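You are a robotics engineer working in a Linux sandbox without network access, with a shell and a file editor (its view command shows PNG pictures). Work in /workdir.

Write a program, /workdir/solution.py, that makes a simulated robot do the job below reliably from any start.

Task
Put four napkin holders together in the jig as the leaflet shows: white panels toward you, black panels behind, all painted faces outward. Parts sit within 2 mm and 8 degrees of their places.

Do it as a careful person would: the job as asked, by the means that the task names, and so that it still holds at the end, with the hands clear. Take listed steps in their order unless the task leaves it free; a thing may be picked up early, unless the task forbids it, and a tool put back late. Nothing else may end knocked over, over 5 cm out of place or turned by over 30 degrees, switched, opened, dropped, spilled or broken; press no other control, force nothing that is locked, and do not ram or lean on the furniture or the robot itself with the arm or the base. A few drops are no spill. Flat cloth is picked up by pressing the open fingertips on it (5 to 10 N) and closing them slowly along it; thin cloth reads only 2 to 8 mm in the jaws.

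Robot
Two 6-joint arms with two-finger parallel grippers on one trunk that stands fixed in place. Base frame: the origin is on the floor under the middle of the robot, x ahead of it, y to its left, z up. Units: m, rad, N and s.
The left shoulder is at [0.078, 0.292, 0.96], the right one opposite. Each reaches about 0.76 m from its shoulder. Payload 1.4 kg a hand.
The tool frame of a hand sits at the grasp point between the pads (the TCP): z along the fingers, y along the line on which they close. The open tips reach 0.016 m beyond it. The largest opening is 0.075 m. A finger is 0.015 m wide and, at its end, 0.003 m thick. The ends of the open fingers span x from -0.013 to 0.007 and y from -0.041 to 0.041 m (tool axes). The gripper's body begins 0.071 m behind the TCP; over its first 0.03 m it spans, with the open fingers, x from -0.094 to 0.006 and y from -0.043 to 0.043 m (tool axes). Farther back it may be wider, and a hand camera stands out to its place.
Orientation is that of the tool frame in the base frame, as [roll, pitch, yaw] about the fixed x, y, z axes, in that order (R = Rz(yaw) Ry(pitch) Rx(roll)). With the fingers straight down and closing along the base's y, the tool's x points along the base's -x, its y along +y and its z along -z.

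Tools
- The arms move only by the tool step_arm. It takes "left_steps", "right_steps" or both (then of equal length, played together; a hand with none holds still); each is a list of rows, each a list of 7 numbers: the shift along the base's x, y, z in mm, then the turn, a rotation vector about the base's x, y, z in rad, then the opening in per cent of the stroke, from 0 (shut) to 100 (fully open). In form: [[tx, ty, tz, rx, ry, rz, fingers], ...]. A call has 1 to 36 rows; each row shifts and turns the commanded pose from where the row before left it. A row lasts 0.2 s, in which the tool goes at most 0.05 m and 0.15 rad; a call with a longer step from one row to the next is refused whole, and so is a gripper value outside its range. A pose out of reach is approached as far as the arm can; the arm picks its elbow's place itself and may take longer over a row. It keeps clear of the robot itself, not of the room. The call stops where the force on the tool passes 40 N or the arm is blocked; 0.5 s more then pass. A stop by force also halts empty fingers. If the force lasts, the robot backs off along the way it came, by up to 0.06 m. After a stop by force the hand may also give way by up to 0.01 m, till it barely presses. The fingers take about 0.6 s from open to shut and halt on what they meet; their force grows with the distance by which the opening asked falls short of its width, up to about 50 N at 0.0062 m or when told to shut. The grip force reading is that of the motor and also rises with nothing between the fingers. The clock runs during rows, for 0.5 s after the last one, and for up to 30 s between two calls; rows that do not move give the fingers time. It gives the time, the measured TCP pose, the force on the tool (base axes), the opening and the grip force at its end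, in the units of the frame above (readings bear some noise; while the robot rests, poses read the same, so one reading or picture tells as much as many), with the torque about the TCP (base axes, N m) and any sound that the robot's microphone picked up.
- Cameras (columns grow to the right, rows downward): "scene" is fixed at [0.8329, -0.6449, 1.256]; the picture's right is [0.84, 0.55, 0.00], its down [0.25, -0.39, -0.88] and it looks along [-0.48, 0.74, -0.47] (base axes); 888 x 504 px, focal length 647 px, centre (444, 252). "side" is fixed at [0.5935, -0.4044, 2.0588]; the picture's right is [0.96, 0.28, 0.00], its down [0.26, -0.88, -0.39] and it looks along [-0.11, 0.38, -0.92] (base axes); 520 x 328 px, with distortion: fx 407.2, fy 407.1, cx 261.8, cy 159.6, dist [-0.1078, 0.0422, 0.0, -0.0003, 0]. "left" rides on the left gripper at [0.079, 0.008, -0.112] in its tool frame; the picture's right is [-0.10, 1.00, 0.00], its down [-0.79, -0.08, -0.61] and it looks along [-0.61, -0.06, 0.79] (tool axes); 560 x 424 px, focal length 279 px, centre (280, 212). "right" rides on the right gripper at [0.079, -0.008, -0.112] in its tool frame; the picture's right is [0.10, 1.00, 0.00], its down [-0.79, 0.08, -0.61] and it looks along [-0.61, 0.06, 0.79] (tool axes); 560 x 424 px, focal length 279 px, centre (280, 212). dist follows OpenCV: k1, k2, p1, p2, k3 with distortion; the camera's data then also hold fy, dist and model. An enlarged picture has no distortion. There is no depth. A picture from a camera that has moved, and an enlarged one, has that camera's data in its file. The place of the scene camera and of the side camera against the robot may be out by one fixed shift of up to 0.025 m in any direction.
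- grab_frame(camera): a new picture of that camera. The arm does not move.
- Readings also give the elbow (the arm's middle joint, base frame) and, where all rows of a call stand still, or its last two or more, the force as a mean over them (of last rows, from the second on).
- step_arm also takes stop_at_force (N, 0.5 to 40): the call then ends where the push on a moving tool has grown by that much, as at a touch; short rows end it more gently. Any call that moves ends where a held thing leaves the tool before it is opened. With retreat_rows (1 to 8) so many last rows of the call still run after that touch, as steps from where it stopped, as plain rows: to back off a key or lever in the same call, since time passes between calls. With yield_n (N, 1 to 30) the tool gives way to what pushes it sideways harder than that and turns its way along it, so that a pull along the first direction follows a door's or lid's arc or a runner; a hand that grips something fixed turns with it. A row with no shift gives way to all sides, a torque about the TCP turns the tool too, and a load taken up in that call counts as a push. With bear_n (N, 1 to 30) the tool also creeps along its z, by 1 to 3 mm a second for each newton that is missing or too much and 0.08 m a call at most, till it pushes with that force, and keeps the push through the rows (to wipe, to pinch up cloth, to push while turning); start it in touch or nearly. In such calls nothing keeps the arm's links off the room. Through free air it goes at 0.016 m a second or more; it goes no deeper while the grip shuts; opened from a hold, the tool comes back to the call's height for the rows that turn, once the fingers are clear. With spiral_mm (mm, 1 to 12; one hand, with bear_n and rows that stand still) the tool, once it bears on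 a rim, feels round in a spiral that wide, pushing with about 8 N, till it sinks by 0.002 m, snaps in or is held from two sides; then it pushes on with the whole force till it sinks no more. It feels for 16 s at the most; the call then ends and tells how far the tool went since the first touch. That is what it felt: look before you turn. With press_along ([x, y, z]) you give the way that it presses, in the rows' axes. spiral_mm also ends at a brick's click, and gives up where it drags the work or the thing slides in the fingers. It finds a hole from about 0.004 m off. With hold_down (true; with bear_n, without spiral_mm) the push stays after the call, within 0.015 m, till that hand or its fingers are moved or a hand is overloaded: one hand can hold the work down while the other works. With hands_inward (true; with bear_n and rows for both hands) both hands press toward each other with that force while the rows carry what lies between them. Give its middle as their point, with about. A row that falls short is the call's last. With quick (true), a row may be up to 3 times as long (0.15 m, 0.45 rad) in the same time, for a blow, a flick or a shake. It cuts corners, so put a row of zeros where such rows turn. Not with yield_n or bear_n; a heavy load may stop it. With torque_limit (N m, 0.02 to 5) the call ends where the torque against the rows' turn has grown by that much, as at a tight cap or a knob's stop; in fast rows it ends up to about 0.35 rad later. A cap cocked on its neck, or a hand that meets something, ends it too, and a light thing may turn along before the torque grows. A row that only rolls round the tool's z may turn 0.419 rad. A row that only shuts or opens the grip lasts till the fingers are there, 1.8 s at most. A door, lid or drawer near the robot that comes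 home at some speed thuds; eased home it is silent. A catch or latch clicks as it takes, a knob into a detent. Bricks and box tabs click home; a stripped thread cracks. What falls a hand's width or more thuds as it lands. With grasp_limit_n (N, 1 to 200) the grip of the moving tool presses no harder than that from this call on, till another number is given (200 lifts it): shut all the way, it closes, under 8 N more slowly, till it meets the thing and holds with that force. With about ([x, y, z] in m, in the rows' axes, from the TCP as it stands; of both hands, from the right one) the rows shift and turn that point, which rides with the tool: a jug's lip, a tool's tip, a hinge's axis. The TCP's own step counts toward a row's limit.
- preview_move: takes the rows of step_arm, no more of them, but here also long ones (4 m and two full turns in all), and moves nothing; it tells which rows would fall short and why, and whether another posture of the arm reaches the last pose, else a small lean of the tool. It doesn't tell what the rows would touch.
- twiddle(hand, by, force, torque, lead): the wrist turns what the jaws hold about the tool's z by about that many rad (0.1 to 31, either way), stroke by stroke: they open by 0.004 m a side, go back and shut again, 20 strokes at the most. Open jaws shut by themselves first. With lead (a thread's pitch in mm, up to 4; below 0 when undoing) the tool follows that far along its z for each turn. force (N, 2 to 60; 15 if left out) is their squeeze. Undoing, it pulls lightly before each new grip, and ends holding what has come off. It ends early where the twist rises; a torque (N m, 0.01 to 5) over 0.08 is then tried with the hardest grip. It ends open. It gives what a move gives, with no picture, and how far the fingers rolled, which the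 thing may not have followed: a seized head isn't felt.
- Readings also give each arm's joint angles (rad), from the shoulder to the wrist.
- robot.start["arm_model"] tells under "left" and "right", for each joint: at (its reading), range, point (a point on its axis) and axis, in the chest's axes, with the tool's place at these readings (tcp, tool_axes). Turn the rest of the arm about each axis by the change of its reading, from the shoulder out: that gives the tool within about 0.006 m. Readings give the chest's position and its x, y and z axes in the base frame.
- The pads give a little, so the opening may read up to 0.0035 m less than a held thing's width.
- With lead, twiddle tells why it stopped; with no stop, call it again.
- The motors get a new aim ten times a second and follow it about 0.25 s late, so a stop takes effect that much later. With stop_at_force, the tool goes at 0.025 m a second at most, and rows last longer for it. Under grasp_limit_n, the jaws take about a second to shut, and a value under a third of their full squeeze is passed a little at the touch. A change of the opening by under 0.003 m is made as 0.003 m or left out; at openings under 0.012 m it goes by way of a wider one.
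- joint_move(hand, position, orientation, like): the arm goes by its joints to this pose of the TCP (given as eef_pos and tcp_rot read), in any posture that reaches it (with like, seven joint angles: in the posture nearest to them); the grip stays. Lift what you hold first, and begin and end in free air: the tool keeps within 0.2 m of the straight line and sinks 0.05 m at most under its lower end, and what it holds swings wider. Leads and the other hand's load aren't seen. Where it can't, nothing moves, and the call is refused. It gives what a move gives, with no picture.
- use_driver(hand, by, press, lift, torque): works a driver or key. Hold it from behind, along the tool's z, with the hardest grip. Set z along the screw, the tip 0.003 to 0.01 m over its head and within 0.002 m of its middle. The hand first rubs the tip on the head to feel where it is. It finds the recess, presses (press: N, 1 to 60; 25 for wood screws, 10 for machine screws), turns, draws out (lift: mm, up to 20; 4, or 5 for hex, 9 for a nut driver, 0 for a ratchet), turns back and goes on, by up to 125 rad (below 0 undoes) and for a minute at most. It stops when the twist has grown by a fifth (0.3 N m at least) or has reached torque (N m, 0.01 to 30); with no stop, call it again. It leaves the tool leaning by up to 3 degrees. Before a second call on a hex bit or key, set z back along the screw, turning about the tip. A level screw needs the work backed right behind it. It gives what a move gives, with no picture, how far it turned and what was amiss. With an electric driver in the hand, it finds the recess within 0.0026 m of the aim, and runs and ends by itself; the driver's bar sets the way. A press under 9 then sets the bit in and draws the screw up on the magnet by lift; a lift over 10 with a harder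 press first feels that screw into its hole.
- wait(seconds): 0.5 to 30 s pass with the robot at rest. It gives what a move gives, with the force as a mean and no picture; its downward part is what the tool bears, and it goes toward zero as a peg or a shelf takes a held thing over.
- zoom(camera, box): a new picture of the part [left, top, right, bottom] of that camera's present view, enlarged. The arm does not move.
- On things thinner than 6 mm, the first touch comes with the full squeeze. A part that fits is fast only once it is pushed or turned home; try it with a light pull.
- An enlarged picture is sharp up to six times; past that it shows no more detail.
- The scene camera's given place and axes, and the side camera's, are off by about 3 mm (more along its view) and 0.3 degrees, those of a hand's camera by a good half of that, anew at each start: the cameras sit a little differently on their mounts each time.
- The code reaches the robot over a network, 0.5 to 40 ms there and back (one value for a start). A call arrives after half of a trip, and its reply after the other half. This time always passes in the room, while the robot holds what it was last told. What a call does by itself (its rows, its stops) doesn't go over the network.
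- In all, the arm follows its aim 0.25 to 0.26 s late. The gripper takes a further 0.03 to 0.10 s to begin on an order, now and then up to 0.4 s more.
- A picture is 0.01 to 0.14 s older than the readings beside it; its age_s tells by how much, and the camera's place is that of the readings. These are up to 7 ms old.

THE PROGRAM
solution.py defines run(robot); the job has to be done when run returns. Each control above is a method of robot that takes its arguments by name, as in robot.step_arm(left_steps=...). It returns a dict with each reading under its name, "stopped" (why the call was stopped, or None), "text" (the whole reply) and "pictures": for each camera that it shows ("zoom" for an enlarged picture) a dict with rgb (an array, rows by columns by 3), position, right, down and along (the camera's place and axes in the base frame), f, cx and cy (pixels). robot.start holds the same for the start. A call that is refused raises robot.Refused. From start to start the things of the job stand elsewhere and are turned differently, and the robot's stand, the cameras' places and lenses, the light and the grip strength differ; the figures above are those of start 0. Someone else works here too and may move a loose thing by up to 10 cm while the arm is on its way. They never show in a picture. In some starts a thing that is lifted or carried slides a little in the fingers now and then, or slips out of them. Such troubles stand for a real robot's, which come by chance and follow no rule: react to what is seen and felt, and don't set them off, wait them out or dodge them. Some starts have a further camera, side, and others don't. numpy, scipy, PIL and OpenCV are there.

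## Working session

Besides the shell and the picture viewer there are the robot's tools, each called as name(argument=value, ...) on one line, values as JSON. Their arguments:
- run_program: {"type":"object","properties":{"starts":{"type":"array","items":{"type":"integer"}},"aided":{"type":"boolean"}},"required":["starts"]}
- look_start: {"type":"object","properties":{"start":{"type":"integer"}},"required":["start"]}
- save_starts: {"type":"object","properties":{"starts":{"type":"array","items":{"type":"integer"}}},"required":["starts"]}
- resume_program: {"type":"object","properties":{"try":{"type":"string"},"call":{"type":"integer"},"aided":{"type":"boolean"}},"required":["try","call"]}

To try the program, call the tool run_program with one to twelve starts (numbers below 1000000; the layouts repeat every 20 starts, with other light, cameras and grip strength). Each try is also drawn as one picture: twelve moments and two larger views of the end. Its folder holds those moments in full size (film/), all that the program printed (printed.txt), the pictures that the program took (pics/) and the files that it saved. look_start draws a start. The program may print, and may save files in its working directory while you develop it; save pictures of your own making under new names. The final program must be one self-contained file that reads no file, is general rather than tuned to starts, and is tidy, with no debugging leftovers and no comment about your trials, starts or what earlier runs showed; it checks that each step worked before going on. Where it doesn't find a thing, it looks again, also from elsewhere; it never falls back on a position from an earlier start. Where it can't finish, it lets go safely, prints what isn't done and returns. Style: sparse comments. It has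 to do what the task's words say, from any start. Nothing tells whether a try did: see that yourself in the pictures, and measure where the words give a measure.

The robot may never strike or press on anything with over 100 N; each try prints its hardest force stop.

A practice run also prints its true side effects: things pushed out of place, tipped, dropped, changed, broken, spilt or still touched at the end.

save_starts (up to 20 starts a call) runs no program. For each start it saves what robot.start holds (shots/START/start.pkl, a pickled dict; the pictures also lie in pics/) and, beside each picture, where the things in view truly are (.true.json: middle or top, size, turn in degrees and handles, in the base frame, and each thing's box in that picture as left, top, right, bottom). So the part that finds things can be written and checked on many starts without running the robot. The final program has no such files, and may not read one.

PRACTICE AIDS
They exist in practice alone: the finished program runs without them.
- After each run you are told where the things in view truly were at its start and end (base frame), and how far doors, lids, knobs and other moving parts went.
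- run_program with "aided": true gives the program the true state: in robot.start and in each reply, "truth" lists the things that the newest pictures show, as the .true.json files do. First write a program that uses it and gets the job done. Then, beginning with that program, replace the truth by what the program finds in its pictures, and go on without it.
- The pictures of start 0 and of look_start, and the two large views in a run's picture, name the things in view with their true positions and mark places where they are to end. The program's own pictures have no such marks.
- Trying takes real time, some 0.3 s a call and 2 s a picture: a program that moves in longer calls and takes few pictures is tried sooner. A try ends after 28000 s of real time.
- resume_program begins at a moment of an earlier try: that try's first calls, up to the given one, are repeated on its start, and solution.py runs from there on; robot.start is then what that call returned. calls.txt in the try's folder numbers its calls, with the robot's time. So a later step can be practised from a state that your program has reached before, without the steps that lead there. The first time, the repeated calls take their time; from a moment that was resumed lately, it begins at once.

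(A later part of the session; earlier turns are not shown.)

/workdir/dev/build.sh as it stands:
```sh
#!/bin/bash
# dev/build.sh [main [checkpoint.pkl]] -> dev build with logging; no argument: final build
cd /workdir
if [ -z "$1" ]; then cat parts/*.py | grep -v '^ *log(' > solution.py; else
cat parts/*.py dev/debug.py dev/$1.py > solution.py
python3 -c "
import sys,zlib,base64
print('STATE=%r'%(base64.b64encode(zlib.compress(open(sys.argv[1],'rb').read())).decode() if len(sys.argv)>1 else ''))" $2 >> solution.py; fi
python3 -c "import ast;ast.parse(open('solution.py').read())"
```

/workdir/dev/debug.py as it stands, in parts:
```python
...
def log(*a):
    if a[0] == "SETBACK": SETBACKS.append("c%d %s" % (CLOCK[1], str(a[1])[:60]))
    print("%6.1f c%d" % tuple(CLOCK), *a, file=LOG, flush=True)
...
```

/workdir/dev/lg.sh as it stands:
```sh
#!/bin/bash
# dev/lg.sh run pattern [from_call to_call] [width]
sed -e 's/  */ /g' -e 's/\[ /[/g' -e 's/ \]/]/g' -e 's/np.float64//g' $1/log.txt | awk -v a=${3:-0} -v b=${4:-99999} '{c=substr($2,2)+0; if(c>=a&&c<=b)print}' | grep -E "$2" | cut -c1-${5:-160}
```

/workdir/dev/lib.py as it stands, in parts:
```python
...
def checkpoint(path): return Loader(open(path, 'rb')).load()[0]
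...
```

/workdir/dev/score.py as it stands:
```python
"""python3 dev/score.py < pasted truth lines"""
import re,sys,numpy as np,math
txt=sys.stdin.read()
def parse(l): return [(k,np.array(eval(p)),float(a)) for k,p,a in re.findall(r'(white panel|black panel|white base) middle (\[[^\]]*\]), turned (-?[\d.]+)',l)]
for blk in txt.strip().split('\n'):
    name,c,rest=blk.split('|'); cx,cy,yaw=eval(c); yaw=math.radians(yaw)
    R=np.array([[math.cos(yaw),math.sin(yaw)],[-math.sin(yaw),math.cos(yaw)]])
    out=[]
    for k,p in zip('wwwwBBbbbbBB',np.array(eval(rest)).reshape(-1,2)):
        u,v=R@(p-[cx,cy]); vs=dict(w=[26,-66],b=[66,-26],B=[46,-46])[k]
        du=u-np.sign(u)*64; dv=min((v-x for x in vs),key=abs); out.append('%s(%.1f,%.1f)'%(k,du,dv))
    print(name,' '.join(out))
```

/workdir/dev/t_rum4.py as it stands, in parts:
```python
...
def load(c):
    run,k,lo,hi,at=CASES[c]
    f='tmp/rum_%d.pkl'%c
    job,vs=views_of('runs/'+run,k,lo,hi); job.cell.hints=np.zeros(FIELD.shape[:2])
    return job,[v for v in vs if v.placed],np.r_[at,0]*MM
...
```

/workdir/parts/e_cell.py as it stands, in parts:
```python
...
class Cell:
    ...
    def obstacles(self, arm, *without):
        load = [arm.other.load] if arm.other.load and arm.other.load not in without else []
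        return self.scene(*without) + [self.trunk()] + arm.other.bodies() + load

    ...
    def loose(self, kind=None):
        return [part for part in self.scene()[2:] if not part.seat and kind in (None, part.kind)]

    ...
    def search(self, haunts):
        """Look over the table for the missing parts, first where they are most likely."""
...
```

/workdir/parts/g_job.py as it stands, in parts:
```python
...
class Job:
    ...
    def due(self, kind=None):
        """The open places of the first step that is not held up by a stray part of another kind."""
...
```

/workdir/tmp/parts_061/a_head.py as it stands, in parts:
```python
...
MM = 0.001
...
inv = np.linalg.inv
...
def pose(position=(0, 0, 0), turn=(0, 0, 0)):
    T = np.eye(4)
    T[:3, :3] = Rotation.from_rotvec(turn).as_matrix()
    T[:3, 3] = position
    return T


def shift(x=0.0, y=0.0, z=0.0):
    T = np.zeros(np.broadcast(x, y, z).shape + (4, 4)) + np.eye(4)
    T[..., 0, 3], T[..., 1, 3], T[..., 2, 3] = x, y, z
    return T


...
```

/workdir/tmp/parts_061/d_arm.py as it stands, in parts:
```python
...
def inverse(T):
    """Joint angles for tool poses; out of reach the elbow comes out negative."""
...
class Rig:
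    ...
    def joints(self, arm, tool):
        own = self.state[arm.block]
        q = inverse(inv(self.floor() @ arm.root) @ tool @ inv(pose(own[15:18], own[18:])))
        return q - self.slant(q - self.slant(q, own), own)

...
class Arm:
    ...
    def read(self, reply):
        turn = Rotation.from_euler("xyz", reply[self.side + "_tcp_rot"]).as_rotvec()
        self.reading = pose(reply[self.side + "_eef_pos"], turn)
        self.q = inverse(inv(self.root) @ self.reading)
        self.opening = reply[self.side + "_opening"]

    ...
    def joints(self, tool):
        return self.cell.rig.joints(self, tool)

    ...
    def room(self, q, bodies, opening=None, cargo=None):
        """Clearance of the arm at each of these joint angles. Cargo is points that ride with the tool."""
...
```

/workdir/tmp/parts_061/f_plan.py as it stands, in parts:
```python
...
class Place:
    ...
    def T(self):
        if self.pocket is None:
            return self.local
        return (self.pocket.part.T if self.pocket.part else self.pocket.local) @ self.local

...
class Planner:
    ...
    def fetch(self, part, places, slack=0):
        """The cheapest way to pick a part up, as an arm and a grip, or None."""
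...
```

```bash
cd /workdir; dev/lg.sh runs/065_start442 "CHOOSE|GRIP|SETBACK|STROKE|HOLD|STOP" 125 400 230; echo; dev/lg.sh runs/065_start442 " r [0-9]+ cmd|STOP|SETBACK|fit base ..r[0-9]+z" 205 242 220
```

```text
 254.1 c132 CHOOSE base [-299.37 164.24 5.5 0. -0. 135.21] [(40.9), (-59.6)] ('left', array([-1.81, 0. , 11.91, 0. , 173.5 , 0.]), array([0.4]))
 266.5 c147 GRIP err [1.09 -0.29 -0.58 -0.14 0.14 -0.06]
 270.7 c151 HOLD left [-2.14 -0.08 11.35 0.12 173.5 0.35] [0.19 inf]
 298.6 c168 CHOOSE base [425.1 -71.44 19.07 16.87 6.92 137.89] [(40.9)] None
 298.6 c168 STROKE right push [373.05 -35.03 32.16 -72.28 113.09 -1.29] [47.48 -42.91 -0.] to [466.75 -108.87 5.5 0. 0. 138.22]
 353.7 c196 CHOOSE base [468.06 -98.87 7.68 3.14 0.34 145.01] [(40.7)] None
 353.7 c196 STROKE right draw [431.45 -98.28 27.1 -129.63 64.22 1.96] [-32. -55.43 0.] to [440.06 -147.37 5.5 0. -0. 145.01]
 387.1 c210 CHOOSE base [435.73 -151.64 5.6 -0. -0.01 156.3] [(-34.5)] ('right', array([-24.7 , 1.59, 11.01, 162.81, 11.38, -68.27]), array([25.46]))
 404.7 c218 STOP stopped in row 4 (right hand): the force on the tool passed its limit at 40 N (the readings are from after the stop); the commanded pose is now the me
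 406.7 c220 STOP stopped in row 6 (right hand): the force on the tool changed by as much as was asked; the commanded pose now lies on the row's line, as far along as t
 407.8 c222 SETBACK the right arm is held back
 409.4 c223 STOP stopped in row 6 (right hand): the force on the tool passed its limit at 40 N (the readings are from after the stop); the commanded pose is now the me
 421.7 c228 CHOOSE base [433.64 -157.86 7.99 1.98 7.7 148.38] [(50.8)] None
 421.7 c228 STROKE right push [442.22 -206.59 17.24 42.91 144.01 6.38] [18.79 30.71 -0.] to [443.11 -138.89 5.5 0. 0. 159.87]
 446.8 c234 CHOOSE base [433.57 -163.95 5.48 0.14 0.01 148.45] [(-33.2)] ('right', array([-24.7 , 1.59, 11.01, 162.81, 11.38, -68.27]), array([26.84]))
 454.1 c236 STOP stopped in row 18 (right hand): the arm was blocked; the commanded pose is now the measured one
 454.1 c236 SETBACK the right arm was stopped on its way: stopped in row 18 (right hand): the arm was blocked; the commanded pose is now the measured one
 456.0 c237 STOP stopped in row 7 (right hand): the force on the tool passed its limit at 40 N (the readings are from after the stop); the commanded pose is now the me
 462.8 c239 STOP stopped in row 28 (right hand): the force on the tool passed its limit at 40 N (the readings are from after the stop); the commanded pose is now the m
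 489.2 c245 CHOOSE base [433.42 -157.13 5.38 -0.02 -0. 148.38] [(50.0)] None
 489.2 c245 STROKE right draw [397.72 -155.5 24.08 -118.07 93.99 -2.35] [-108. 0. 0.] to [333.42 -157.13 5.5 0. -0. 148.38]
 545.4 c269 CHOOSE base [331.9 -167.46 7.36 -0.88 2.97 152.59] [(-39.4)] ('right', array([7.6 , -0. , 12.31, -178.84, 0. , 20.38]), array([20.61]))
 569.4 c288 GRIP err [0.64 0.37 -0.52 0.24 0.02 0.08]
 573.5 c292 HOLD right [7.49 -0.08 11.56 -178.84 -0.03 20.31] [inf]
 590.8 c304 CHOOSE base [60.98 -161.12 5.5 -0. -0. -179.9] [(-58.9)] ('left', array([4.6 , -0. , 12.18, -172.81, 0. , 50.37]), array([1.12]))
 618.4 c320 GRIP err [-0.12 -1.21 -0.11 0.03 -0.06 -0.08]
 622.7 c324 HOLD left [4.8 0.06 11.99 -172.77 0.2 50.47] [0.2]

 380.2 c205 r 3 cmd [0. 0. 0. 0. 0. 0.] got [-0.4 0.1 -0.4 -0. 0. -0.] F [1. -0. -1.] open 24.1 e1.34/1.58 
 381.1 c206 r 2 cmd [-0.3 -0.3 30. 0. -0. 0.] got [-1.7 1.3 30. -0. 0. 0.2] F [2. 1. -1.] open 24.1 e1.33/1.57 
 386.2 c208 r 20 cmd [-40.1 12.1 64.7 -41.6 -29.1 7.8] got [-30. 11.1 65.4 -41.4 -29.5 13.2] F [1. 2. -1.] open 24.1 e1.25/1.50 
 387.1 c209 r 2 cmd [-1.6 0.3 0.3 -0.7 0.2 0.2] got [-1.6 0.4 1. -0.8 0.2 0.4] F [1. 1. -1.] open 24.1 e1.25/1.49 
 389.9 c211 r 3 cmd [0. 0. 0. 0. 0. 0.] got [-0.1 -0.1 0. -0. 0.1 -0.] F [-1. -0. -1.] open 69.8 e1.25/1.49 
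 400.6 c213 r 48 cmd [100.9 -2.3 -66.4 110. -10.8 -123.4] got [94.6 -7.2 -63.4 107.6 -15.5 -125.3] F [-4. -4. -0.] open 69.8 e0.42/0.66 
 400.6 c215 fit base ['r215z'] 1.00 286 moved [4.84 2.47 -2.11 -0.84 0.27 0.29] at [440.56 -149.18 3.48 0.12 1.22 156.59] o206
 400.6 c215 fit base ['r215z'] 0.57 201 moved [-0.55 0.95 -0.05 0. -0.01 0.05] at [437. -147.79 5.43 -0.01 -0.01 156.65] o207
 402.8 c216 r 6 cmd [9. -1.6 -30.2 -0.1 -0.4 -0.9] got [5.6 -2.8 -33.3 -0.3 -0. -1.1] F [3. 3. -1.] open 69.8 e0.38/0.61 
 402.8 c217 fit base ['r217z'] 0.99 313 moved [2.44 2.93 0.08 -0.72 0.19 0.01] at [443. -146.25 3.56 0.05 1.03 156.6] o208
 404.7 c218 STOP stopped in row 4 (right hand): the force on the tool passed its limit at 40 N (the readings are from after the stop); the commanded pose is now the me
 404.7 c218 r 4 cmd [4.3 2.4 2.8 -0.5 -0.2 0.1] got [15.1 1.8 4.7 0.6 -5.3 -3.1] F [-4. -5. -1.] open 69.8 e0.33/0.57 
 404.7 c219 fit base ['r219z'] 0.88 378 moved [2.47 0.72 4.34 0.02 -0.18 -5.01] at [445.47 -145.53 7.9 -0.14 0.92 151.58] o209
 406.7 c220 STOP stopped in row 6 (right hand): the force on the tool changed by as much as was asked; the commanded pose now lies on the row's line, as far along as t
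 406.7 c220 r 8 cmd [-15.4 -6.9 -15.7 -0.9 4.9 -1.3] got [-13.2 -8. -10.6 -1. 2.9 -2.] F [4. 4. -1.] open 69.8 e0.32/0.56 {'stop_at_force': 28}
 406.7 c221 fit base ['r221z'] 0.98 308 moved [-2.61 -4.09 -3.2 0.04 0.02 -3.19] at [442.86 -149.62 4.69 -0.07 0.87 148.39] o210
 407.8 c222 r 2 cmd [-0.2 -0.3 0.4 -0. -0.1 0.2] got [-0.6 0.4 -1.5 0.3 0.3 0.1] F [-24. -25. -0.] open 69.8 e0.33/0.57 
 407.8 c222 SETBACK the right arm is held back
 409.4 c223 STOP stopped in row 6 (right hand): the force on the tool passed its limit at 40 N (the readings are from after the stop); the commanded pose is now the me
 409.4 c223 r 9 cmd [-0.5 -0.5 45. 0. -0. -0.] got [-5.2 -5. 21.2 -1. 1. 0.] F [-4. -6. -1.] open 69.8 e0.35/0.59 
 420.3 c226 r 46 cmd [-90.3 37.8 96.6 -82.5 29.5 147.4] got [-81.1 42.7 104. -84. 20.4 146.5] F [-4. -5. -1.] open 69.8 e0.60/0.84 
 421.7 c227 r 4 cmd [-4.1 -3.8 -6.5 0.1 -0.4 1.] got [-5.6 -6.7 -9.9 -0.1 -0.1 1.1] F [2. 2. 0.] open 69.8 e0.75/0.99 
 436.6 c229 r 3 cmd [0. 0. 0. 0. 0. 0.] got [-0.3 0.2 0. 0.1 -0. 0.1] F [2. 3. -0.] open 0.0 e0.76/1.00 
 445.9 c231 r 41 cmd [80.6 -69.8 -88.8 82.4 2.2 -166.8] got [73.4 -68.3 -86.2 -70. -2.7 159.] F [-2. -2. 1.] open 0.0 e0.78/1.02 
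 446.8 c232 r 2 cmd [-0.1 -2.9 -3.3 0. -0.3 -0.3] got [-2. -4.4 -6.5 -0.2 -0.2 -0.4] F [2. 2. -1.] open 0.0 e0.83/1.07 
 446.8 c234 fit base ['r234z'] 1.00 311 moved [1.01 -6.35 -3.69 4.34 -3.16 -0.34] at [434.65 -164.21 4.3 -0.5 0.92 148.18] o217
 446.8 c234 fit base ['r234z'] 0.64 232 moved [0.32 0.26 -0.07 0.02 0.1 0.26] at [433.57 -163.95 5.48 0.14 0.01 148.45] o218
 448.9 c235 r 3 cmd [0. 0. 0. 0. 0. 0.] got [0.7 -0.4 -0.5 0.3 -0.2 -0.] F [1. 2. -1.] open 70.2 e0.84/1.08 
 454.1 c236 STOP stopped in row 18 (right hand): the arm was blocked; the commanded pose is now the measured one
 454.1 c236 r 18 cmd [8.8 32.5 17.5 -18.7 -10.3 2.3] got [-3.6 13.4 -15.7 -23.6 -5.6 5.3] F [4. 3. -1.] open 70.2 e0.33/0.57 
 454.1 c236 SETBACK the right arm was stopped on its way: stopped in row 18 (right hand): the arm was blocked; the commanded pose is now the measured one
 456.0 c237 STOP stopped in row 7 (right hand): the force on the tool passed its limit at 40 N (the readings are from after the stop); the commanded pose is now the me
 456.0 c237 r 9 cmd [-1.4 -1.4 44.8 0. -0. -0.] got [-10.2 -10.7 21.1 -2.2 2.5 0.] F [-3. -4. -3.] open 70.2 e0.34/0.57 
 462.8 c239 STOP stopped in row 28 (right hand): the force on the tool passed its limit at 40 N (the readings are from after the stop); the commanded pose is now the m
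 462.8 c239 r 43 cmd [-25.3 44.3 98.2 -63.8 37.4 154.4] got [-26. -5. 59.9 -41.2 39.3 98.2] F [-3. -4. -5.] open 70.2 e0.32/0.55 
 472.9 c241 r 45 cmd [-240.6 -234.7 183.7 29.7 13.1 -62.1] got [-246.7 -222.1 196.8 24.9 8.4 -65.7] F [1. 1. 2.] open 70.2 e1.48/1.72 
 473.8 c242 r 2 cmd [-1.4 -1.1 -5. 0.6 1.3 0.3] got [-1.1 -0.6 -3.8 0.5 1.5 -0.2] F [1. 0. 1.] open 70.2 e1.49/1.73 
```

```bash
cd /workdir && cat > tmp/s062.txt <<'E'
420|470.2,116.5,-45|[443,181,534,89,378,116,469,24,457,195,392,130,498,53,407,144,563,118,472,209,483,38,548,103]
421|464.8,-300,-90|[491,-236,490,-364,399,-236,399,-363,419,-364,510,-364,439,-363,440,-236,531,-364,531,-235,511,-236,420,-236]
422|470.3,45.7,-45|[444,109,534,19,379,45,469,-46,393,59,457,123,498,-18,407,73,562,48,472,137,483,-32,548,33]
423|470.3,45.7,-45|[444,109,534,18,378,44,469,-47,458,124,548,33,498,-18,407,73,563,47,472,138,392,58,483,-32]
424|470.3,45.7,-45|[444,110,533,20,379,44,469,-47,393,58,458,124,498,-18,407,72,562,48,472,139,483,-32,548,34]
425|434.7,81,-45|[408,145,344,80,499,54,433,-11,358,94,513,68,462,17,372,108,528,83,437,173,423,159,448,3]
426|470.3,45.7,-45|[444,110,535,19,379,44,469,-47,393,59,458,124,498,-18,408,73,563,47,473,139,549,33,483,-32]
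427|464.8,-300,-90|[490,-236,490,-364,399,-236,399,-363,511,-364,420,-236,439,-364,440,-236,531,-364,531,-236,511,-236,419,-364]
429|470.3,45.7,-45|[444,109,535,19,378,44,469,-47,458,123,393,58,498,-18,407,72,563,48,472,138,483,-32,549,33]
E
cat tmp/s061.txt tmp/s062.txt | python3 dev/score.py | python3 -c "
import sys,re,math,numpy as np,collections
d=collections.defaultdict(list)
for l in sys.stdin:
    m=[(k,float(a),float(b)) for k,a,b in re.findall(r'(\w)\((-?[\d.]+),(-?[\d.]+)\)',l)]
    print(l.split()[0], '%.1f'%max(math.hypot(a,b) for k,a,b in m), end='; ')
    for k,a,b in m: d[k].append((a,b))
print()
for k,v in d.items(): print(k,np.mean(v,0).round(2),np.std(v,0).round(2))"; cat dev/t_fin.py; python3 dev/t_fin.py runs/061_start412 470.3 45.7 -45;  python3 dev/t_fin.py runs/062_start426 470.3 45.7 -45
```

```text
410 1.1; 411 1.3; 412 2.0; 413 1.2; 414 1.4; 415 1.5; 416 1.1; 417 1.5; 418 1.6; 419 1.4; 420 1.0; 421 1.2; 422 0.9; 423 0.8; 424 1.5; 425 1.5; 426 1.9; 427 1.2; 429 1.2; 
w [0.06 0.08] [0.57 0.58]
B [0.07 0.14] [0.43 0.49]
b [0.14 0.61] [0.56 0.47]
exec(open('dev/lib.py').read())
def log(*a): pass
run,cx,cy,yaw=sys.argv[1],*map(float,sys.argv[2:5])
S=shift(cx,cy,TABLE_HEIGHT)@rot('z',yaw*DEG); station=Body(station_solids())
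fs=sorted(glob.glob(run+'/pics/*_zoom.png'),key=lambda f:int(os.path.basename(f).split('_')[0]))[-2:]
bases=[Part('base',shift(x,y,.0175)) for y in (.046,-.046) for x in (-.064,.064)]
panels=[Part(k,b.T@T) for b in bases for k,T in (('black',shift(y=.02)@HALF_TURN),('white',shift(y=-.02)))]
scene=[station]+bases+panels; views=[]
for f in fs:
    v=View(picture(f)); v.covers=[]; best=None
    for k in range(40):
        v.T=nudged(inv(S)@v.stated,(k>0)*random.normal(size=6)*np.repeat([6*MM,2.5*DEG],3)); r=fit_camera(v,[station],scene,spread(10,3))
        if best is None or r.count>best[0]: best=(r.count,r.share,v.T)
        if r.share>.75 and r.count>150: break
    v.T=best[2]; r=fit_camera(v,[station],scene,spread(1,.3)); print(f,r.share,r.count); views.append(v)
for p in panels:
    T=p.T; r=fit_body(views,p,scene,PLAY); r=fit_body(views,p,scene,PLAY); c=[0,0,.032]
    print(p.kind,(T[:2,3]/MM).round(),'%.2f %d'%(r.share,r.count),gap(T,p.T)*U,'middle off',(carry(p.T,c)-carry(T,c))/MM,'base frame',carry(S@p.T,c).round(4).tolist())
runs/061_start412/pics/964_zoom.png 0.0 0
runs/061_start412/pics/970_zoom.png 0.0 0
black [-64.  66.] 0.00 0 [0. 0. 0. 0. 0. 0.] middle off [0. 0. 0.] base frame [470.3014, 45.7919, 0.7895]
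white [-64.  26.] 0.00 0 [0. 0. 0. 0. 0. 0.] middle off [0. 0. 0.] base frame [470.2731, 45.7636, 0.7895]
black [64. 66.] 0.00 0 [0. 0. 0. 0. 0. 0.] middle off [0. 0. 0.] base frame [470.3919, 45.7014, 0.7895]
white [64. 26.] 0.00 0 [0. 0. 0. 0. 0. 0.] middle off [0. 0. 0.] base frame [470.3636, 45.6731, 0.7895]
black [-64. -26.] 0.00 0 [0. 0. 0. 0. 0. 0.] middle off [0. 0. 0.] base frame [470.2364, 45.7269, 0.7895]
white [-64. -66.] 0.00 0 [0. 0. 0. 0. 0. 0.] middle off [0. 0. 0.] base frame [470.2081, 45.6986, 0.7895]
black [ 64. -26.] 0.00 0 [0. 0. 0. 0. 0. 0.] middle off [0. 0. 0.] base frame [470.3269, 45.6364, 0.7895]
white [ 64. -66.] 0.00 0 [0. 0. 0. 0. 0. 0.] middle off [0. 0. 0.] base frame [470.2986, 45.6081, 0.7895]
runs/062_start426/pics/958_zoom.png 0.0 0
runs/062_start426/pics/963_zoom.png 0.0 0
black [-64.  66.] 0.00 0 [0. 0. 0. 0. 0. 0.] middle off [0. 0. 0.] base frame [470.3014, 45.7919, 0.7895]
white [-64.  26.] 0.00 0 [0. 0. 0. 0. 0. 0.] middle off [0. 0. 0.] base frame [470.2731, 45.7636, 0.7895]
black [64. 66.] 0.00 0 [0. 0. 0. 0. 0. 0.] middle off [0. 0. 0.] base frame [470.3919, 45.7014, 0.7895]
white [64. 26.] 0.00 0 [0. 0. 0. 0. 0. 0.] middle off [0. 0. 0.] base frame [470.3636, 45.6731, 0.7895]
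black [-64. -26.] 0.00 0 [0. 0. 0. 0. 0. 0.] middle off [0. 0. 0.] base frame [470.2364, 45.7269, 0.7895]
white [-64. -66.] 0.00 0 [0. 0. 0. 0. 0. 0.] middle off [0. 0. 0.] base frame [470.2081, 45.6986, 0.7895]
black [ 64. -26.] 0.00 0 [0. 0. 0. 0. 0. 0.] middle off [0. 0. 0.] base frame [470.3269, 45.6364, 0.7895]
white [ 64. -66.] 0.00 0 [0. 0. 0. 0. 0. 0.] middle off [0. 0. 0.] base frame [470.2986, 45.6081, 0.7895]
```

```bash
cd /workdir && python3 dev/t_fin.py runs/061_start412 .4703 .0457 -45;  python3 dev/t_fin.py runs/062_start426 .4703 .0457 -45; python3 - <<'E'
import json,glob,numpy as np,math
# rack positions: is the reported middle of a black panel off its mid-plane?
out=[]
for s in range(20):
    t=json.load(open(glob.glob(f'/workdir/shots/{s}/pics/*scene*true.json')[0]))
    t=t if isinstance(t,list) else t.get('things',t)
    if s==0: print(str(t)[:600])
E
```

```text
runs/061_start412/pics/964_zoom.png 0.7642679900744417 308
runs/061_start412/pics/970_zoom.png 0.9969788519637462 330
black [-64.  66.] 0.96 96 [0.81 0.11 0.18 0.24 0.06 0.07] middle off [ 0.84 -0.02  0.18] base frame [0.4723, 0.137, 0.7897]
white [-64.  26.] 0.85 105 [ 0.68 -0.62 -0.31 -1.08  0.1  -0.1 ] middle off [ 0.74 -0.02 -0.31] base frame [0.4439, 0.1088, 0.7892]
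black [64. 66.] 0.98 104 [ 0.59  0.71  0.15 -0.19  0.38  0.24] middle off [0.8  0.82 0.15] base frame [0.5634, 0.0471, 0.7897]
white [64. 26.] 0.91 134 [0.66 0.52 0.42 0.54 0.23 0.06] middle off [0.79 0.22 0.42] base frame [0.5347, 0.0184, 0.7899]
black [-64. -26.] 0.97 143 [ 0.16 -0.52  0.3   0.23  0.01  0.17] middle off [ 0.17 -0.65  0.3 ] base frame [0.4063, 0.072, 0.7898]
white [-64. -66.] 0.84 70 [-0.13 -0.3  -0.02 -0.2  -0.   -0.1 ] middle off [-0.13 -0.18 -0.02] base frame [0.3782, 0.0443, 0.7895]
black [ 64. -26.] 0.70 106 [ 0.48 -0.51 -0.06 -0.93  0.17  0.43] middle off [ 0.57  0.01 -0.06] base frame [0.4976, -0.0183, 0.7894]
white [ 64. -66.] 0.68 54 [ 0.04 -0.18 -0.08  0.25  0.01  0.27] middle off [ 0.04 -0.32 -0.08] base frame [0.4687, -0.0465, 0.7894]
runs/062_start426/pics/958_zoom.png 0.7346938775510204 360
runs/062_start426/pics/963_zoom.png 0.9797101449275363 338
black [-64.  66.] 0.98 118 [-0.09  0.34  0.   -0.56  0.01  0.08] middle off [-0.08  0.66  0.  ] base frame [0.4721, 0.1381, 0.7895]
white [-64.  26.] 0.94 163 [0.   0.26 0.34 0.61 0.2  0.4 ] middle off [ 0.12 -0.08  0.34] base frame [0.4435, 0.1092, 0.7898]
black [64. 66.] 0.91 64 [ 0.86  0.38 -0.05  0.47  0.32  0.07] middle off [ 1.03  0.11 -0.05] base frame [0.563, 0.0465, 0.7894]
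white [64. 26.] 0.88 120 [ 0.56 -0.07  0.14 -0.02  0.25 -0.32] middle off [ 0.7  -0.05  0.14] base frame [0.5344, 0.0183, 0.7896]
black [-64. -26.] 0.92 173 [0.38 0.51 0.72 0.37 0.31 0.1 ] middle off [0.55 0.3  0.71] base frame [0.4073, 0.0724, 0.7902]
white [-64. -66.] 0.52 39 [ 0.05  0.38  0.02 -0.12  0.17  0.14] middle off [0.14 0.45 0.01] base frame [0.3788, 0.0445, 0.7895]
black [ 64. -26.] 0.99 181 [ 0.71 -0.4   0.68  0.09  0.13  0.12] middle off [ 0.78 -0.45  0.68] base frame [0.4974, -0.0188, 0.7902]
white [ 64. -66.] 0.98 113 [ 0.49 -0.52 -0.41 -1.21  0.05  0.03] middle off [ 0.51  0.15 -0.42] base frame [0.4694, -0.0465, 0.7891]
[{'name': 'white panel', 'centre': [0.257, 0.229, 0.783], 'size': [0.1, 0.003, 0.074], 'yaw': -45.0, 'tilt': 0, 'foot_top_z': [0.746, 0.82], 'box': [434, 183, 447, 236]}, {'name': 'white panel', 'centre': [0.291, 0.262, 0.783], 'size': [0.1, 0.003, 0.074], 'yaw': -45.0, 'tilt': 0, 'foot_top_z': [0.746, 0.82], 'box': [459, 181, 474, 234]}, {'name': 'white panel', 'centre': [0.324, 0.296, 0.783], 'size': [0.1, 0.003, 0.074], 'yaw': -45.0, 'tilt': 0, 'foot_top_z': [0.746, 0.82], 'box': [484, 179, 502, 231]}, {'name': 'white panel', 'centre': [0.358, 0.33, 0.783], 'size': [0.1, 0.003, 0.074], 'yaw
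```

```bash
cd /workdir && cat > dev/t_stretch.py <<'E'
import glob,re,os,collections
rows=[]
for run in sorted(glob.glob('runs/04[4-9]_*')+glob.glob('runs/05*_*')+glob.glob('runs/06*_*')):
    if not os.path.exists(run+'/log.txt'): continue
    cur=None
    for l in open(run+'/log.txt'):
        m=re.search(r'CHOOSE base \[([^\]]*)\]',l)
        if m: P=[float(x) for x in m[1].split()]
        if re.search(r'c\d+ PICK \w+ base',l): cur=dict(run=run[5:],P=P,e=9,stops=0,n=0)
        elif cur:
            m=re.search(r' e(-?[\d.]+)/',l)
            if m: cur['n']+=1; cur['e']=min(cur['e'],float(m[1]))
            if 'STOP' in l: cur['stops']+=1
            m=re.search(r'c\d+ (HOLD|SETBACK.*|CHOOSE)',l)
            if m: cur['out']=m[1][:45]; rows.append(cur); cur=None
for a,b in ((-1,.36),(.36,.43),(.43,.55),(.55,9)):
    r=[x for x in rows if a<=x['e']<b]
    print(a,b,len(r),'stops',sum(x['stops']>0 for x in r),collections.Counter(x['out'] for x in r).most_common(6))
for x in rows:
    if x['e']<.43: print(x['run'],[round(v) for v in x['P']],x['e'],x['stops'],x['out'])
E
python3 dev/t_stretch.py
```

```text
-1 0.36 20 stops 3 [('HOLD', 12), ('SETBACK the right arm is held back', 3), ('SETBACK the right hand did not get the base p', 3), ('SETBACK a base part is no longer where it was', 1), ('SETBACK the right arm was stopped on its way:', 1)]
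0.36 0.43 12 stops 0 [('HOLD', 9), ('CHOOSE', 3)]
0.43 0.55 27 stops 0 [('HOLD', 22), ('SETBACK the right arm is held back', 2), ('CHOOSE', 1), ('SETBACK the right hand did not get the base p', 1), ('SETBACK a base part is no longer where it was', 1)]
0.55 9 459 stops 6 [('HOLD', 420), ('CHOOSE', 16), ('SETBACK a base part is no longer where it was', 15), ('SETBACK the left arm is held back', 7), ('SETBACK the right arm is held back', 1)]
047_start184 [274, -163, 9, 3, 7, 148] 0.34 0 SETBACK a base part is no longer where it was
047_start188 [343, 77, 19, 16, 19, 78] 0.34 0 HOLD
048_start191 [396, 40, 17, -11, -13, 83] 0.35 0 HOLD
048_start198 [-288, 158, 6, 0, 0, 44] 0.39 0 HOLD
049_start202 [446, -54, 7, -2, 1, 89] 0.39 0 CHOOSE
049_start207 [393, 126, 13, -8, 6, 101] 0.42 0 HOLD
049_start208 [342, 77, 19, 16, 20, 78] 0.32 0 HOLD
049_start211 [397, 40, 17, -12, -13, 83] 0.33 0 HOLD
050_start215 [433, -110, 8, 2, -2, -1] 0.35 0 HOLD
050_start222 [423, -150, 7, 1, 0, -78] 0.31 2 SETBACK the right arm is held back
050_start226 [349, -70, 18, 1, 11, 7] 0.35 0 HOLD
050_start227 [-502, 113, 9, -8, 6, -18] 0.37 0 CHOOSE
050_start227 [-503, 113, 6, 0, 0, -19] 0.32 0 HOLD
051_start251 [397, 40, 17, -12, -14, 83] 0.35 0 HOLD
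051_start258 [-288, 158, 6, 0, 0, 44] 0.41 0 HOLD
051_start268 [343, 81, 19, 17, 20, 77] 0.41 0 HOLD
052_start271 [397, 40, 16, -12, -13, 83] 0.35 0 SETBACK the right hand did not get the base p
052_start279 [469, -125, 6, 0, 0, 81] 0.41 0 HOLD
060_start327 [-288, 124, 5, 0, 0, -1] 0.41 0 HOLD
064_start428 [343, 82, 19, 17, 20, 80] 0.25 0 HOLD
064_start468 [342, 77, 19, 16, 20, 78] 0.3 0 SETBACK the right hand did not get the base p
064_start468 [342, 77, 19, 17, 20, 77] 0.3 0 SETBACK the right arm is held back
064_start468 [342, 76, 19, 16, 20, 78] 0.34 0 SETBACK the right hand did not get the base p
064_start468 [344, 48, 18, 17, 18, 86] 0.34 0 HOLD
065_start442 [436, -152, 6, 0, 0, 156] 0.32 2 SETBACK the right arm is held back
065_start442 [434, -164, 5, 0, 0, 148] 0.33 1 SETBACK the right arm was stopped on its way:
065_start447 [-291, 127, 5, 0, 0, -1] 0.36 0 HOLD
065_start451 [397, 40, 17, -12, -14, 83] 0.26 0 HOLD
065_start468 [342, 77, 19, 16, 20, 78] 0.3 0 HOLD
065_start488 [343, 77, 19, 15, 18, 78] 0.41 0 HOLD
065_start508 [342, 77, 19, 16, 20, 78] 0.39 0 CHOOSE
065_start508 [343, 81, 19, 17, 20, 77] 0.42 0 HOLD
```

```bash
cd /workdir && cat > dev/t_q.py <<'E'
exec(open('dev/lib.py').read())
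def log(*a): pass
run=sys.argv[1]
for k in sys.argv[2:]:
    job=checkpoint(f'{run}/k{int(k):04d}.pkl'); cell=job.cell; arm=cell.arms[1]; part=cell.loose('base')[0]
    w=job.plan.fetch(part,job.due()); g=w[1].poses[0]
    print('q now',arm.q)
    for z in (0,.016,.045):
        q=arm.joints(shift(z=z)@part.T@g); T=shift(z=z)@part.T@g; print(z,q,'room',arm.room(q[None],cell.obstacles(arm,part),.07)/MM,'camera',(T@arm.mount)[:3,3]/MM,'z axis',T[:3,2])
s=pickle.load(open('shots/2/start.pkl','rb')); print([(round(j['at'],2),np.round(j['range'],2)) for j in s['arm_model']['right']['joints']] if 'joints' in s['arm_model']['right'] else s['arm_model']['right'])
print(inverse(inv(arm.root)@pose(s['right_eef_pos'],Rotation.from_euler('xyz',s['right_tcp_rot']).as_rotvec())))
E
python3 dev/t_q.py runs/065_start442 210 234; ls runs/065_start442/film | head -14
```

```text
q now [ 0.2   0.76  1.25  0.59  0.55 -1.83]
0 [-0.02  1.31  0.47  0.77  0.68  0.88] room [1.39] camera [ 323.31 -133.42   38.35] z axis [ 0.69 -0.19 -0.7 ]
0.016 [-0.02  1.28  0.46  0.8   0.68  0.88] room [16.41] camera [ 323.31 -133.42   54.35] z axis [ 0.69 -0.19 -0.7 ]
0.045 [-0.02  1.25  0.42  0.88  0.68  0.88] room [17.27] camera [ 323.31 -133.42   83.35] z axis [ 0.69 -0.19 -0.7 ]
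q now [-0.16  1.04  0.83  0.77  0.37  1.15]
0 [-0.02  1.34  0.39  0.91  0.73  1.03] room [1.21] camera [ 324.75 -130.55   38.44] z axis [ 0.65 -0.28 -0.7 ]
0.016 [-0.02  1.32  0.37  0.95  0.73  1.03] room [16.66] camera [ 324.75 -130.55   54.44] z axis [ 0.65 -0.28 -0.7 ]
0.045 [-0.02  1.29  0.32  1.04  0.73  1.03] room [17.55] camera [ 324.75 -130.55   83.44] z axis [ 0.65 -0.28 -0.7 ]
{'at': [-0.49358, 0.08325, 0.0, 1.65021, 1.40761, 1.5797, -0.49463], 'range': [[-2.58309, 3.01942], [-1.53589, 2.05949], [0.0, 0.0], [0.03491, 3.05433], [-1.53589, 1.53589], [0.03491, 3.10669], [-2.05949, 2.05949]], 'point': [[0.06, -0.3, -0.0409], [0.0776, -0.3095, 0.0], [0.0776, -0.3095, 0.0], [0.0969, -0.3198, 0.2631], [0.3184, -0.439, 0.2826], [0.3532, -0.4578, 0.2087], [0.3183, -0.4393, 0.1733]], 'axis': [[0.0, 0.0, 1.0], [0.4738, 0.8806, 0.0], [0.0, 0.0, 0.0], [0.4738, 0.8806, 0.0], [0.4738, 0.8806, 0.0], [-0.8806, 0.4738, -0.0007], [-0.0036, -0.0082, -1.0]], 'slides': [False, False, False, False, False, False, False], 'tcp': [0.2738, -0.4404, 0.0425], 'tool_axes': [[-1.0, -0.0011, 0.0037], [-0.0011, 1.0, -0.0082], [-0.0036, -0.0082, -1.0]]}
[-0.49  0.08  1.41  1.65  0.01 -0.49]
00_0s.png
01_23s.png
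02_58s.png
03_99s.png
04_135s.png
05_180s.png
06_244s.png
07_317s.png
08_381s.png
09_456s.png
10_539s.png
11_657s.png
```

View /workdir/runs/065_start442/film/09_456s.png

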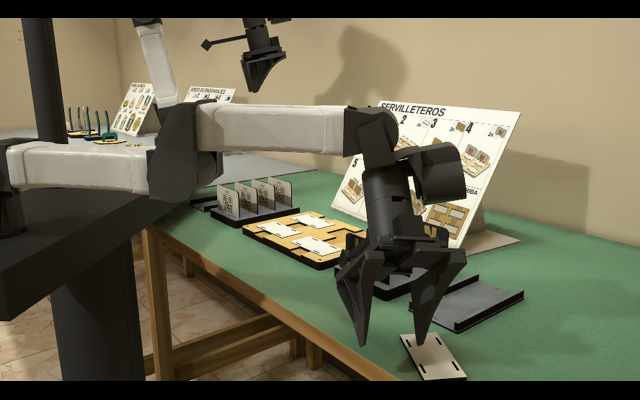

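```bash
cd /workdir && dev/lg.sh runs/050_start222 "CHOOSE|STROKE|STOP|SETBACK" 0 400 200 | head -30; dev/lg.sh runs/065_start442 "STOP" 0 400 500
```

```text
 333.8 c77 SETBACK a base part is not to be found
 448.7 c100 CHOOSE base [-105.54 59.1 22.08 -0.02 2.23 109.15] [(-179.2), (47.6), (-58.0), (-59.2)] ('left', array([-5.34, 0. , 12.49, 0. , 160.5 , 0.]), array([0.8]))
 509.6 c134 CHOOSE base [279.36 -154.89 5.49 0.98 0.77 -80.01] [(40.3), (-58.5), (-59.4)] ('right', array([3.6 , -0. , 12.31, -178.84, 0. , 20.38]), array([0.55]))
 557.5 c170 CHOOSE base [-294.64 129.76 5.28 -0.57 -0.57 -157.85] [(40.4), (-58.5)] ('left', array([15.41, -0. , 11.01, -166. , 0. , 69.61]), array([1.54]))
 615.6 c203 CHOOSE base [425.21 -72.29 18.76 17.29 5.7 137.98] [(40.6)] None
 615.6 c203 STROKE right push [373.24 -35.71 32.56 -85.31 110.67 -1.1] [47.56 -42.83 -0.] to [466.92 -109.65 5.5 -0. 0. 138.3]
 668.6 c227 CHOOSE base [455.86 -89.39 14.48 10.93 3.82 143.31] [(44.4)] None
 668.6 c227 STROKE right push [432.26 -124.6 19.18 58.05 143.79 40.1] [21.17 29.12 -0.] to [472.35 -66.76 6.98 1.52 4.58 143.13]
 708.5 c251 CHOOSE base [473.07 -65.75 8.68 0.91 2.01 -36.8] [(50.9)] None
 708.5 c251 STROKE right draw [496.34 -77.04 23.35 -112.47 59.08 -2.88] [14.59 -82.72 0.] to [486.27 -140.6 5.5 -0. 0. -36.8]
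 761.8 c277 CHOOSE base [494.84 -117.31 8.08 -0.28 0.75 118.31] [(53.4)] None
 761.8 c277 STROKE right draw [490.04 -154.06 26.15 66.55 131.8 31.91] [-78.93 -28.73 0.] to [423.43 -143.31 5.5 0. -0. 118.31]
 860.7 c312 CHOOSE base [423.31 -150.1 6.51 1.26 -0.01 -77.86] [(-36.8)] ('right', array([47.41, -0. , 11.01, -166. , 0. , 69.61]), array([23.17]))
 883.0 c321 STOP stopped in row 3 (right hand): the force on the tool passed its limit at 40 N (the readings are from after the stop); the commanded pose is now the me
 884.4 c323 STOP stopped in row 2 (right hand): the force on the tool passed its limit at 40 N (the readings are from after the stop); the commanded pose is now the me
 885.6 c325 SETBACK the right arm is held back
 887.6 c326 STOP stopped in row 8 (right hand): the force on the tool passed its limit at 40 N (the readings are from after the stop); the commanded pose is now the me
1093.6 c374 CHOOSE base [418.75 -150.75 7.87 -0.06 -0.22 -81.13] [(-37.9)] ('right', array([52.07, -0. , 11.7 , -169.68, 0. , 60.09]), array([22.14]))
1145.0 c400 CHOOSE base [120.37 -135.67 5.5 0. -0. -165.1] [(-59.0)] ('left', array([6.07, -0. , 11.7 , -169.68, 0. , 60.09]), array([1.04]))
 404.7 c218 STOP stopped in row 4 (right hand): the force on the tool passed its limit at 40 N (the readings are from after the stop); the commanded pose is now the me
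 406.7 c220 STOP stopped in row 6 (right hand): the force on the tool changed by as much as was asked; the commanded pose now lies on the row's line, as far along as t
 409.4 c223 STOP stopped in row 6 (right hand): the force on the tool passed its limit at 40 N (the readings are from after the stop); the commanded pose is now the me
 454.1 c236 STOP stopped in row 18 (right hand): the arm was blocked; the commanded pose is now the measured one
 456.0 c237 STOP stopped in row 7 (right hand): the force on the tool passed its limit at 40 N (the readings are from after the stop); the commanded pose is now the me
 462.8 c239 STOP stopped in row 28 (right hand): the force on the tool passed its limit at 40 N (the readings are from after the stop); the commanded pose is now the m
```

```bash
cd /workdir && dev/build.sh main_t && rm -rf tmp/parts_066 && cp -r parts tmp/parts_066
```

```text
(no output)
```

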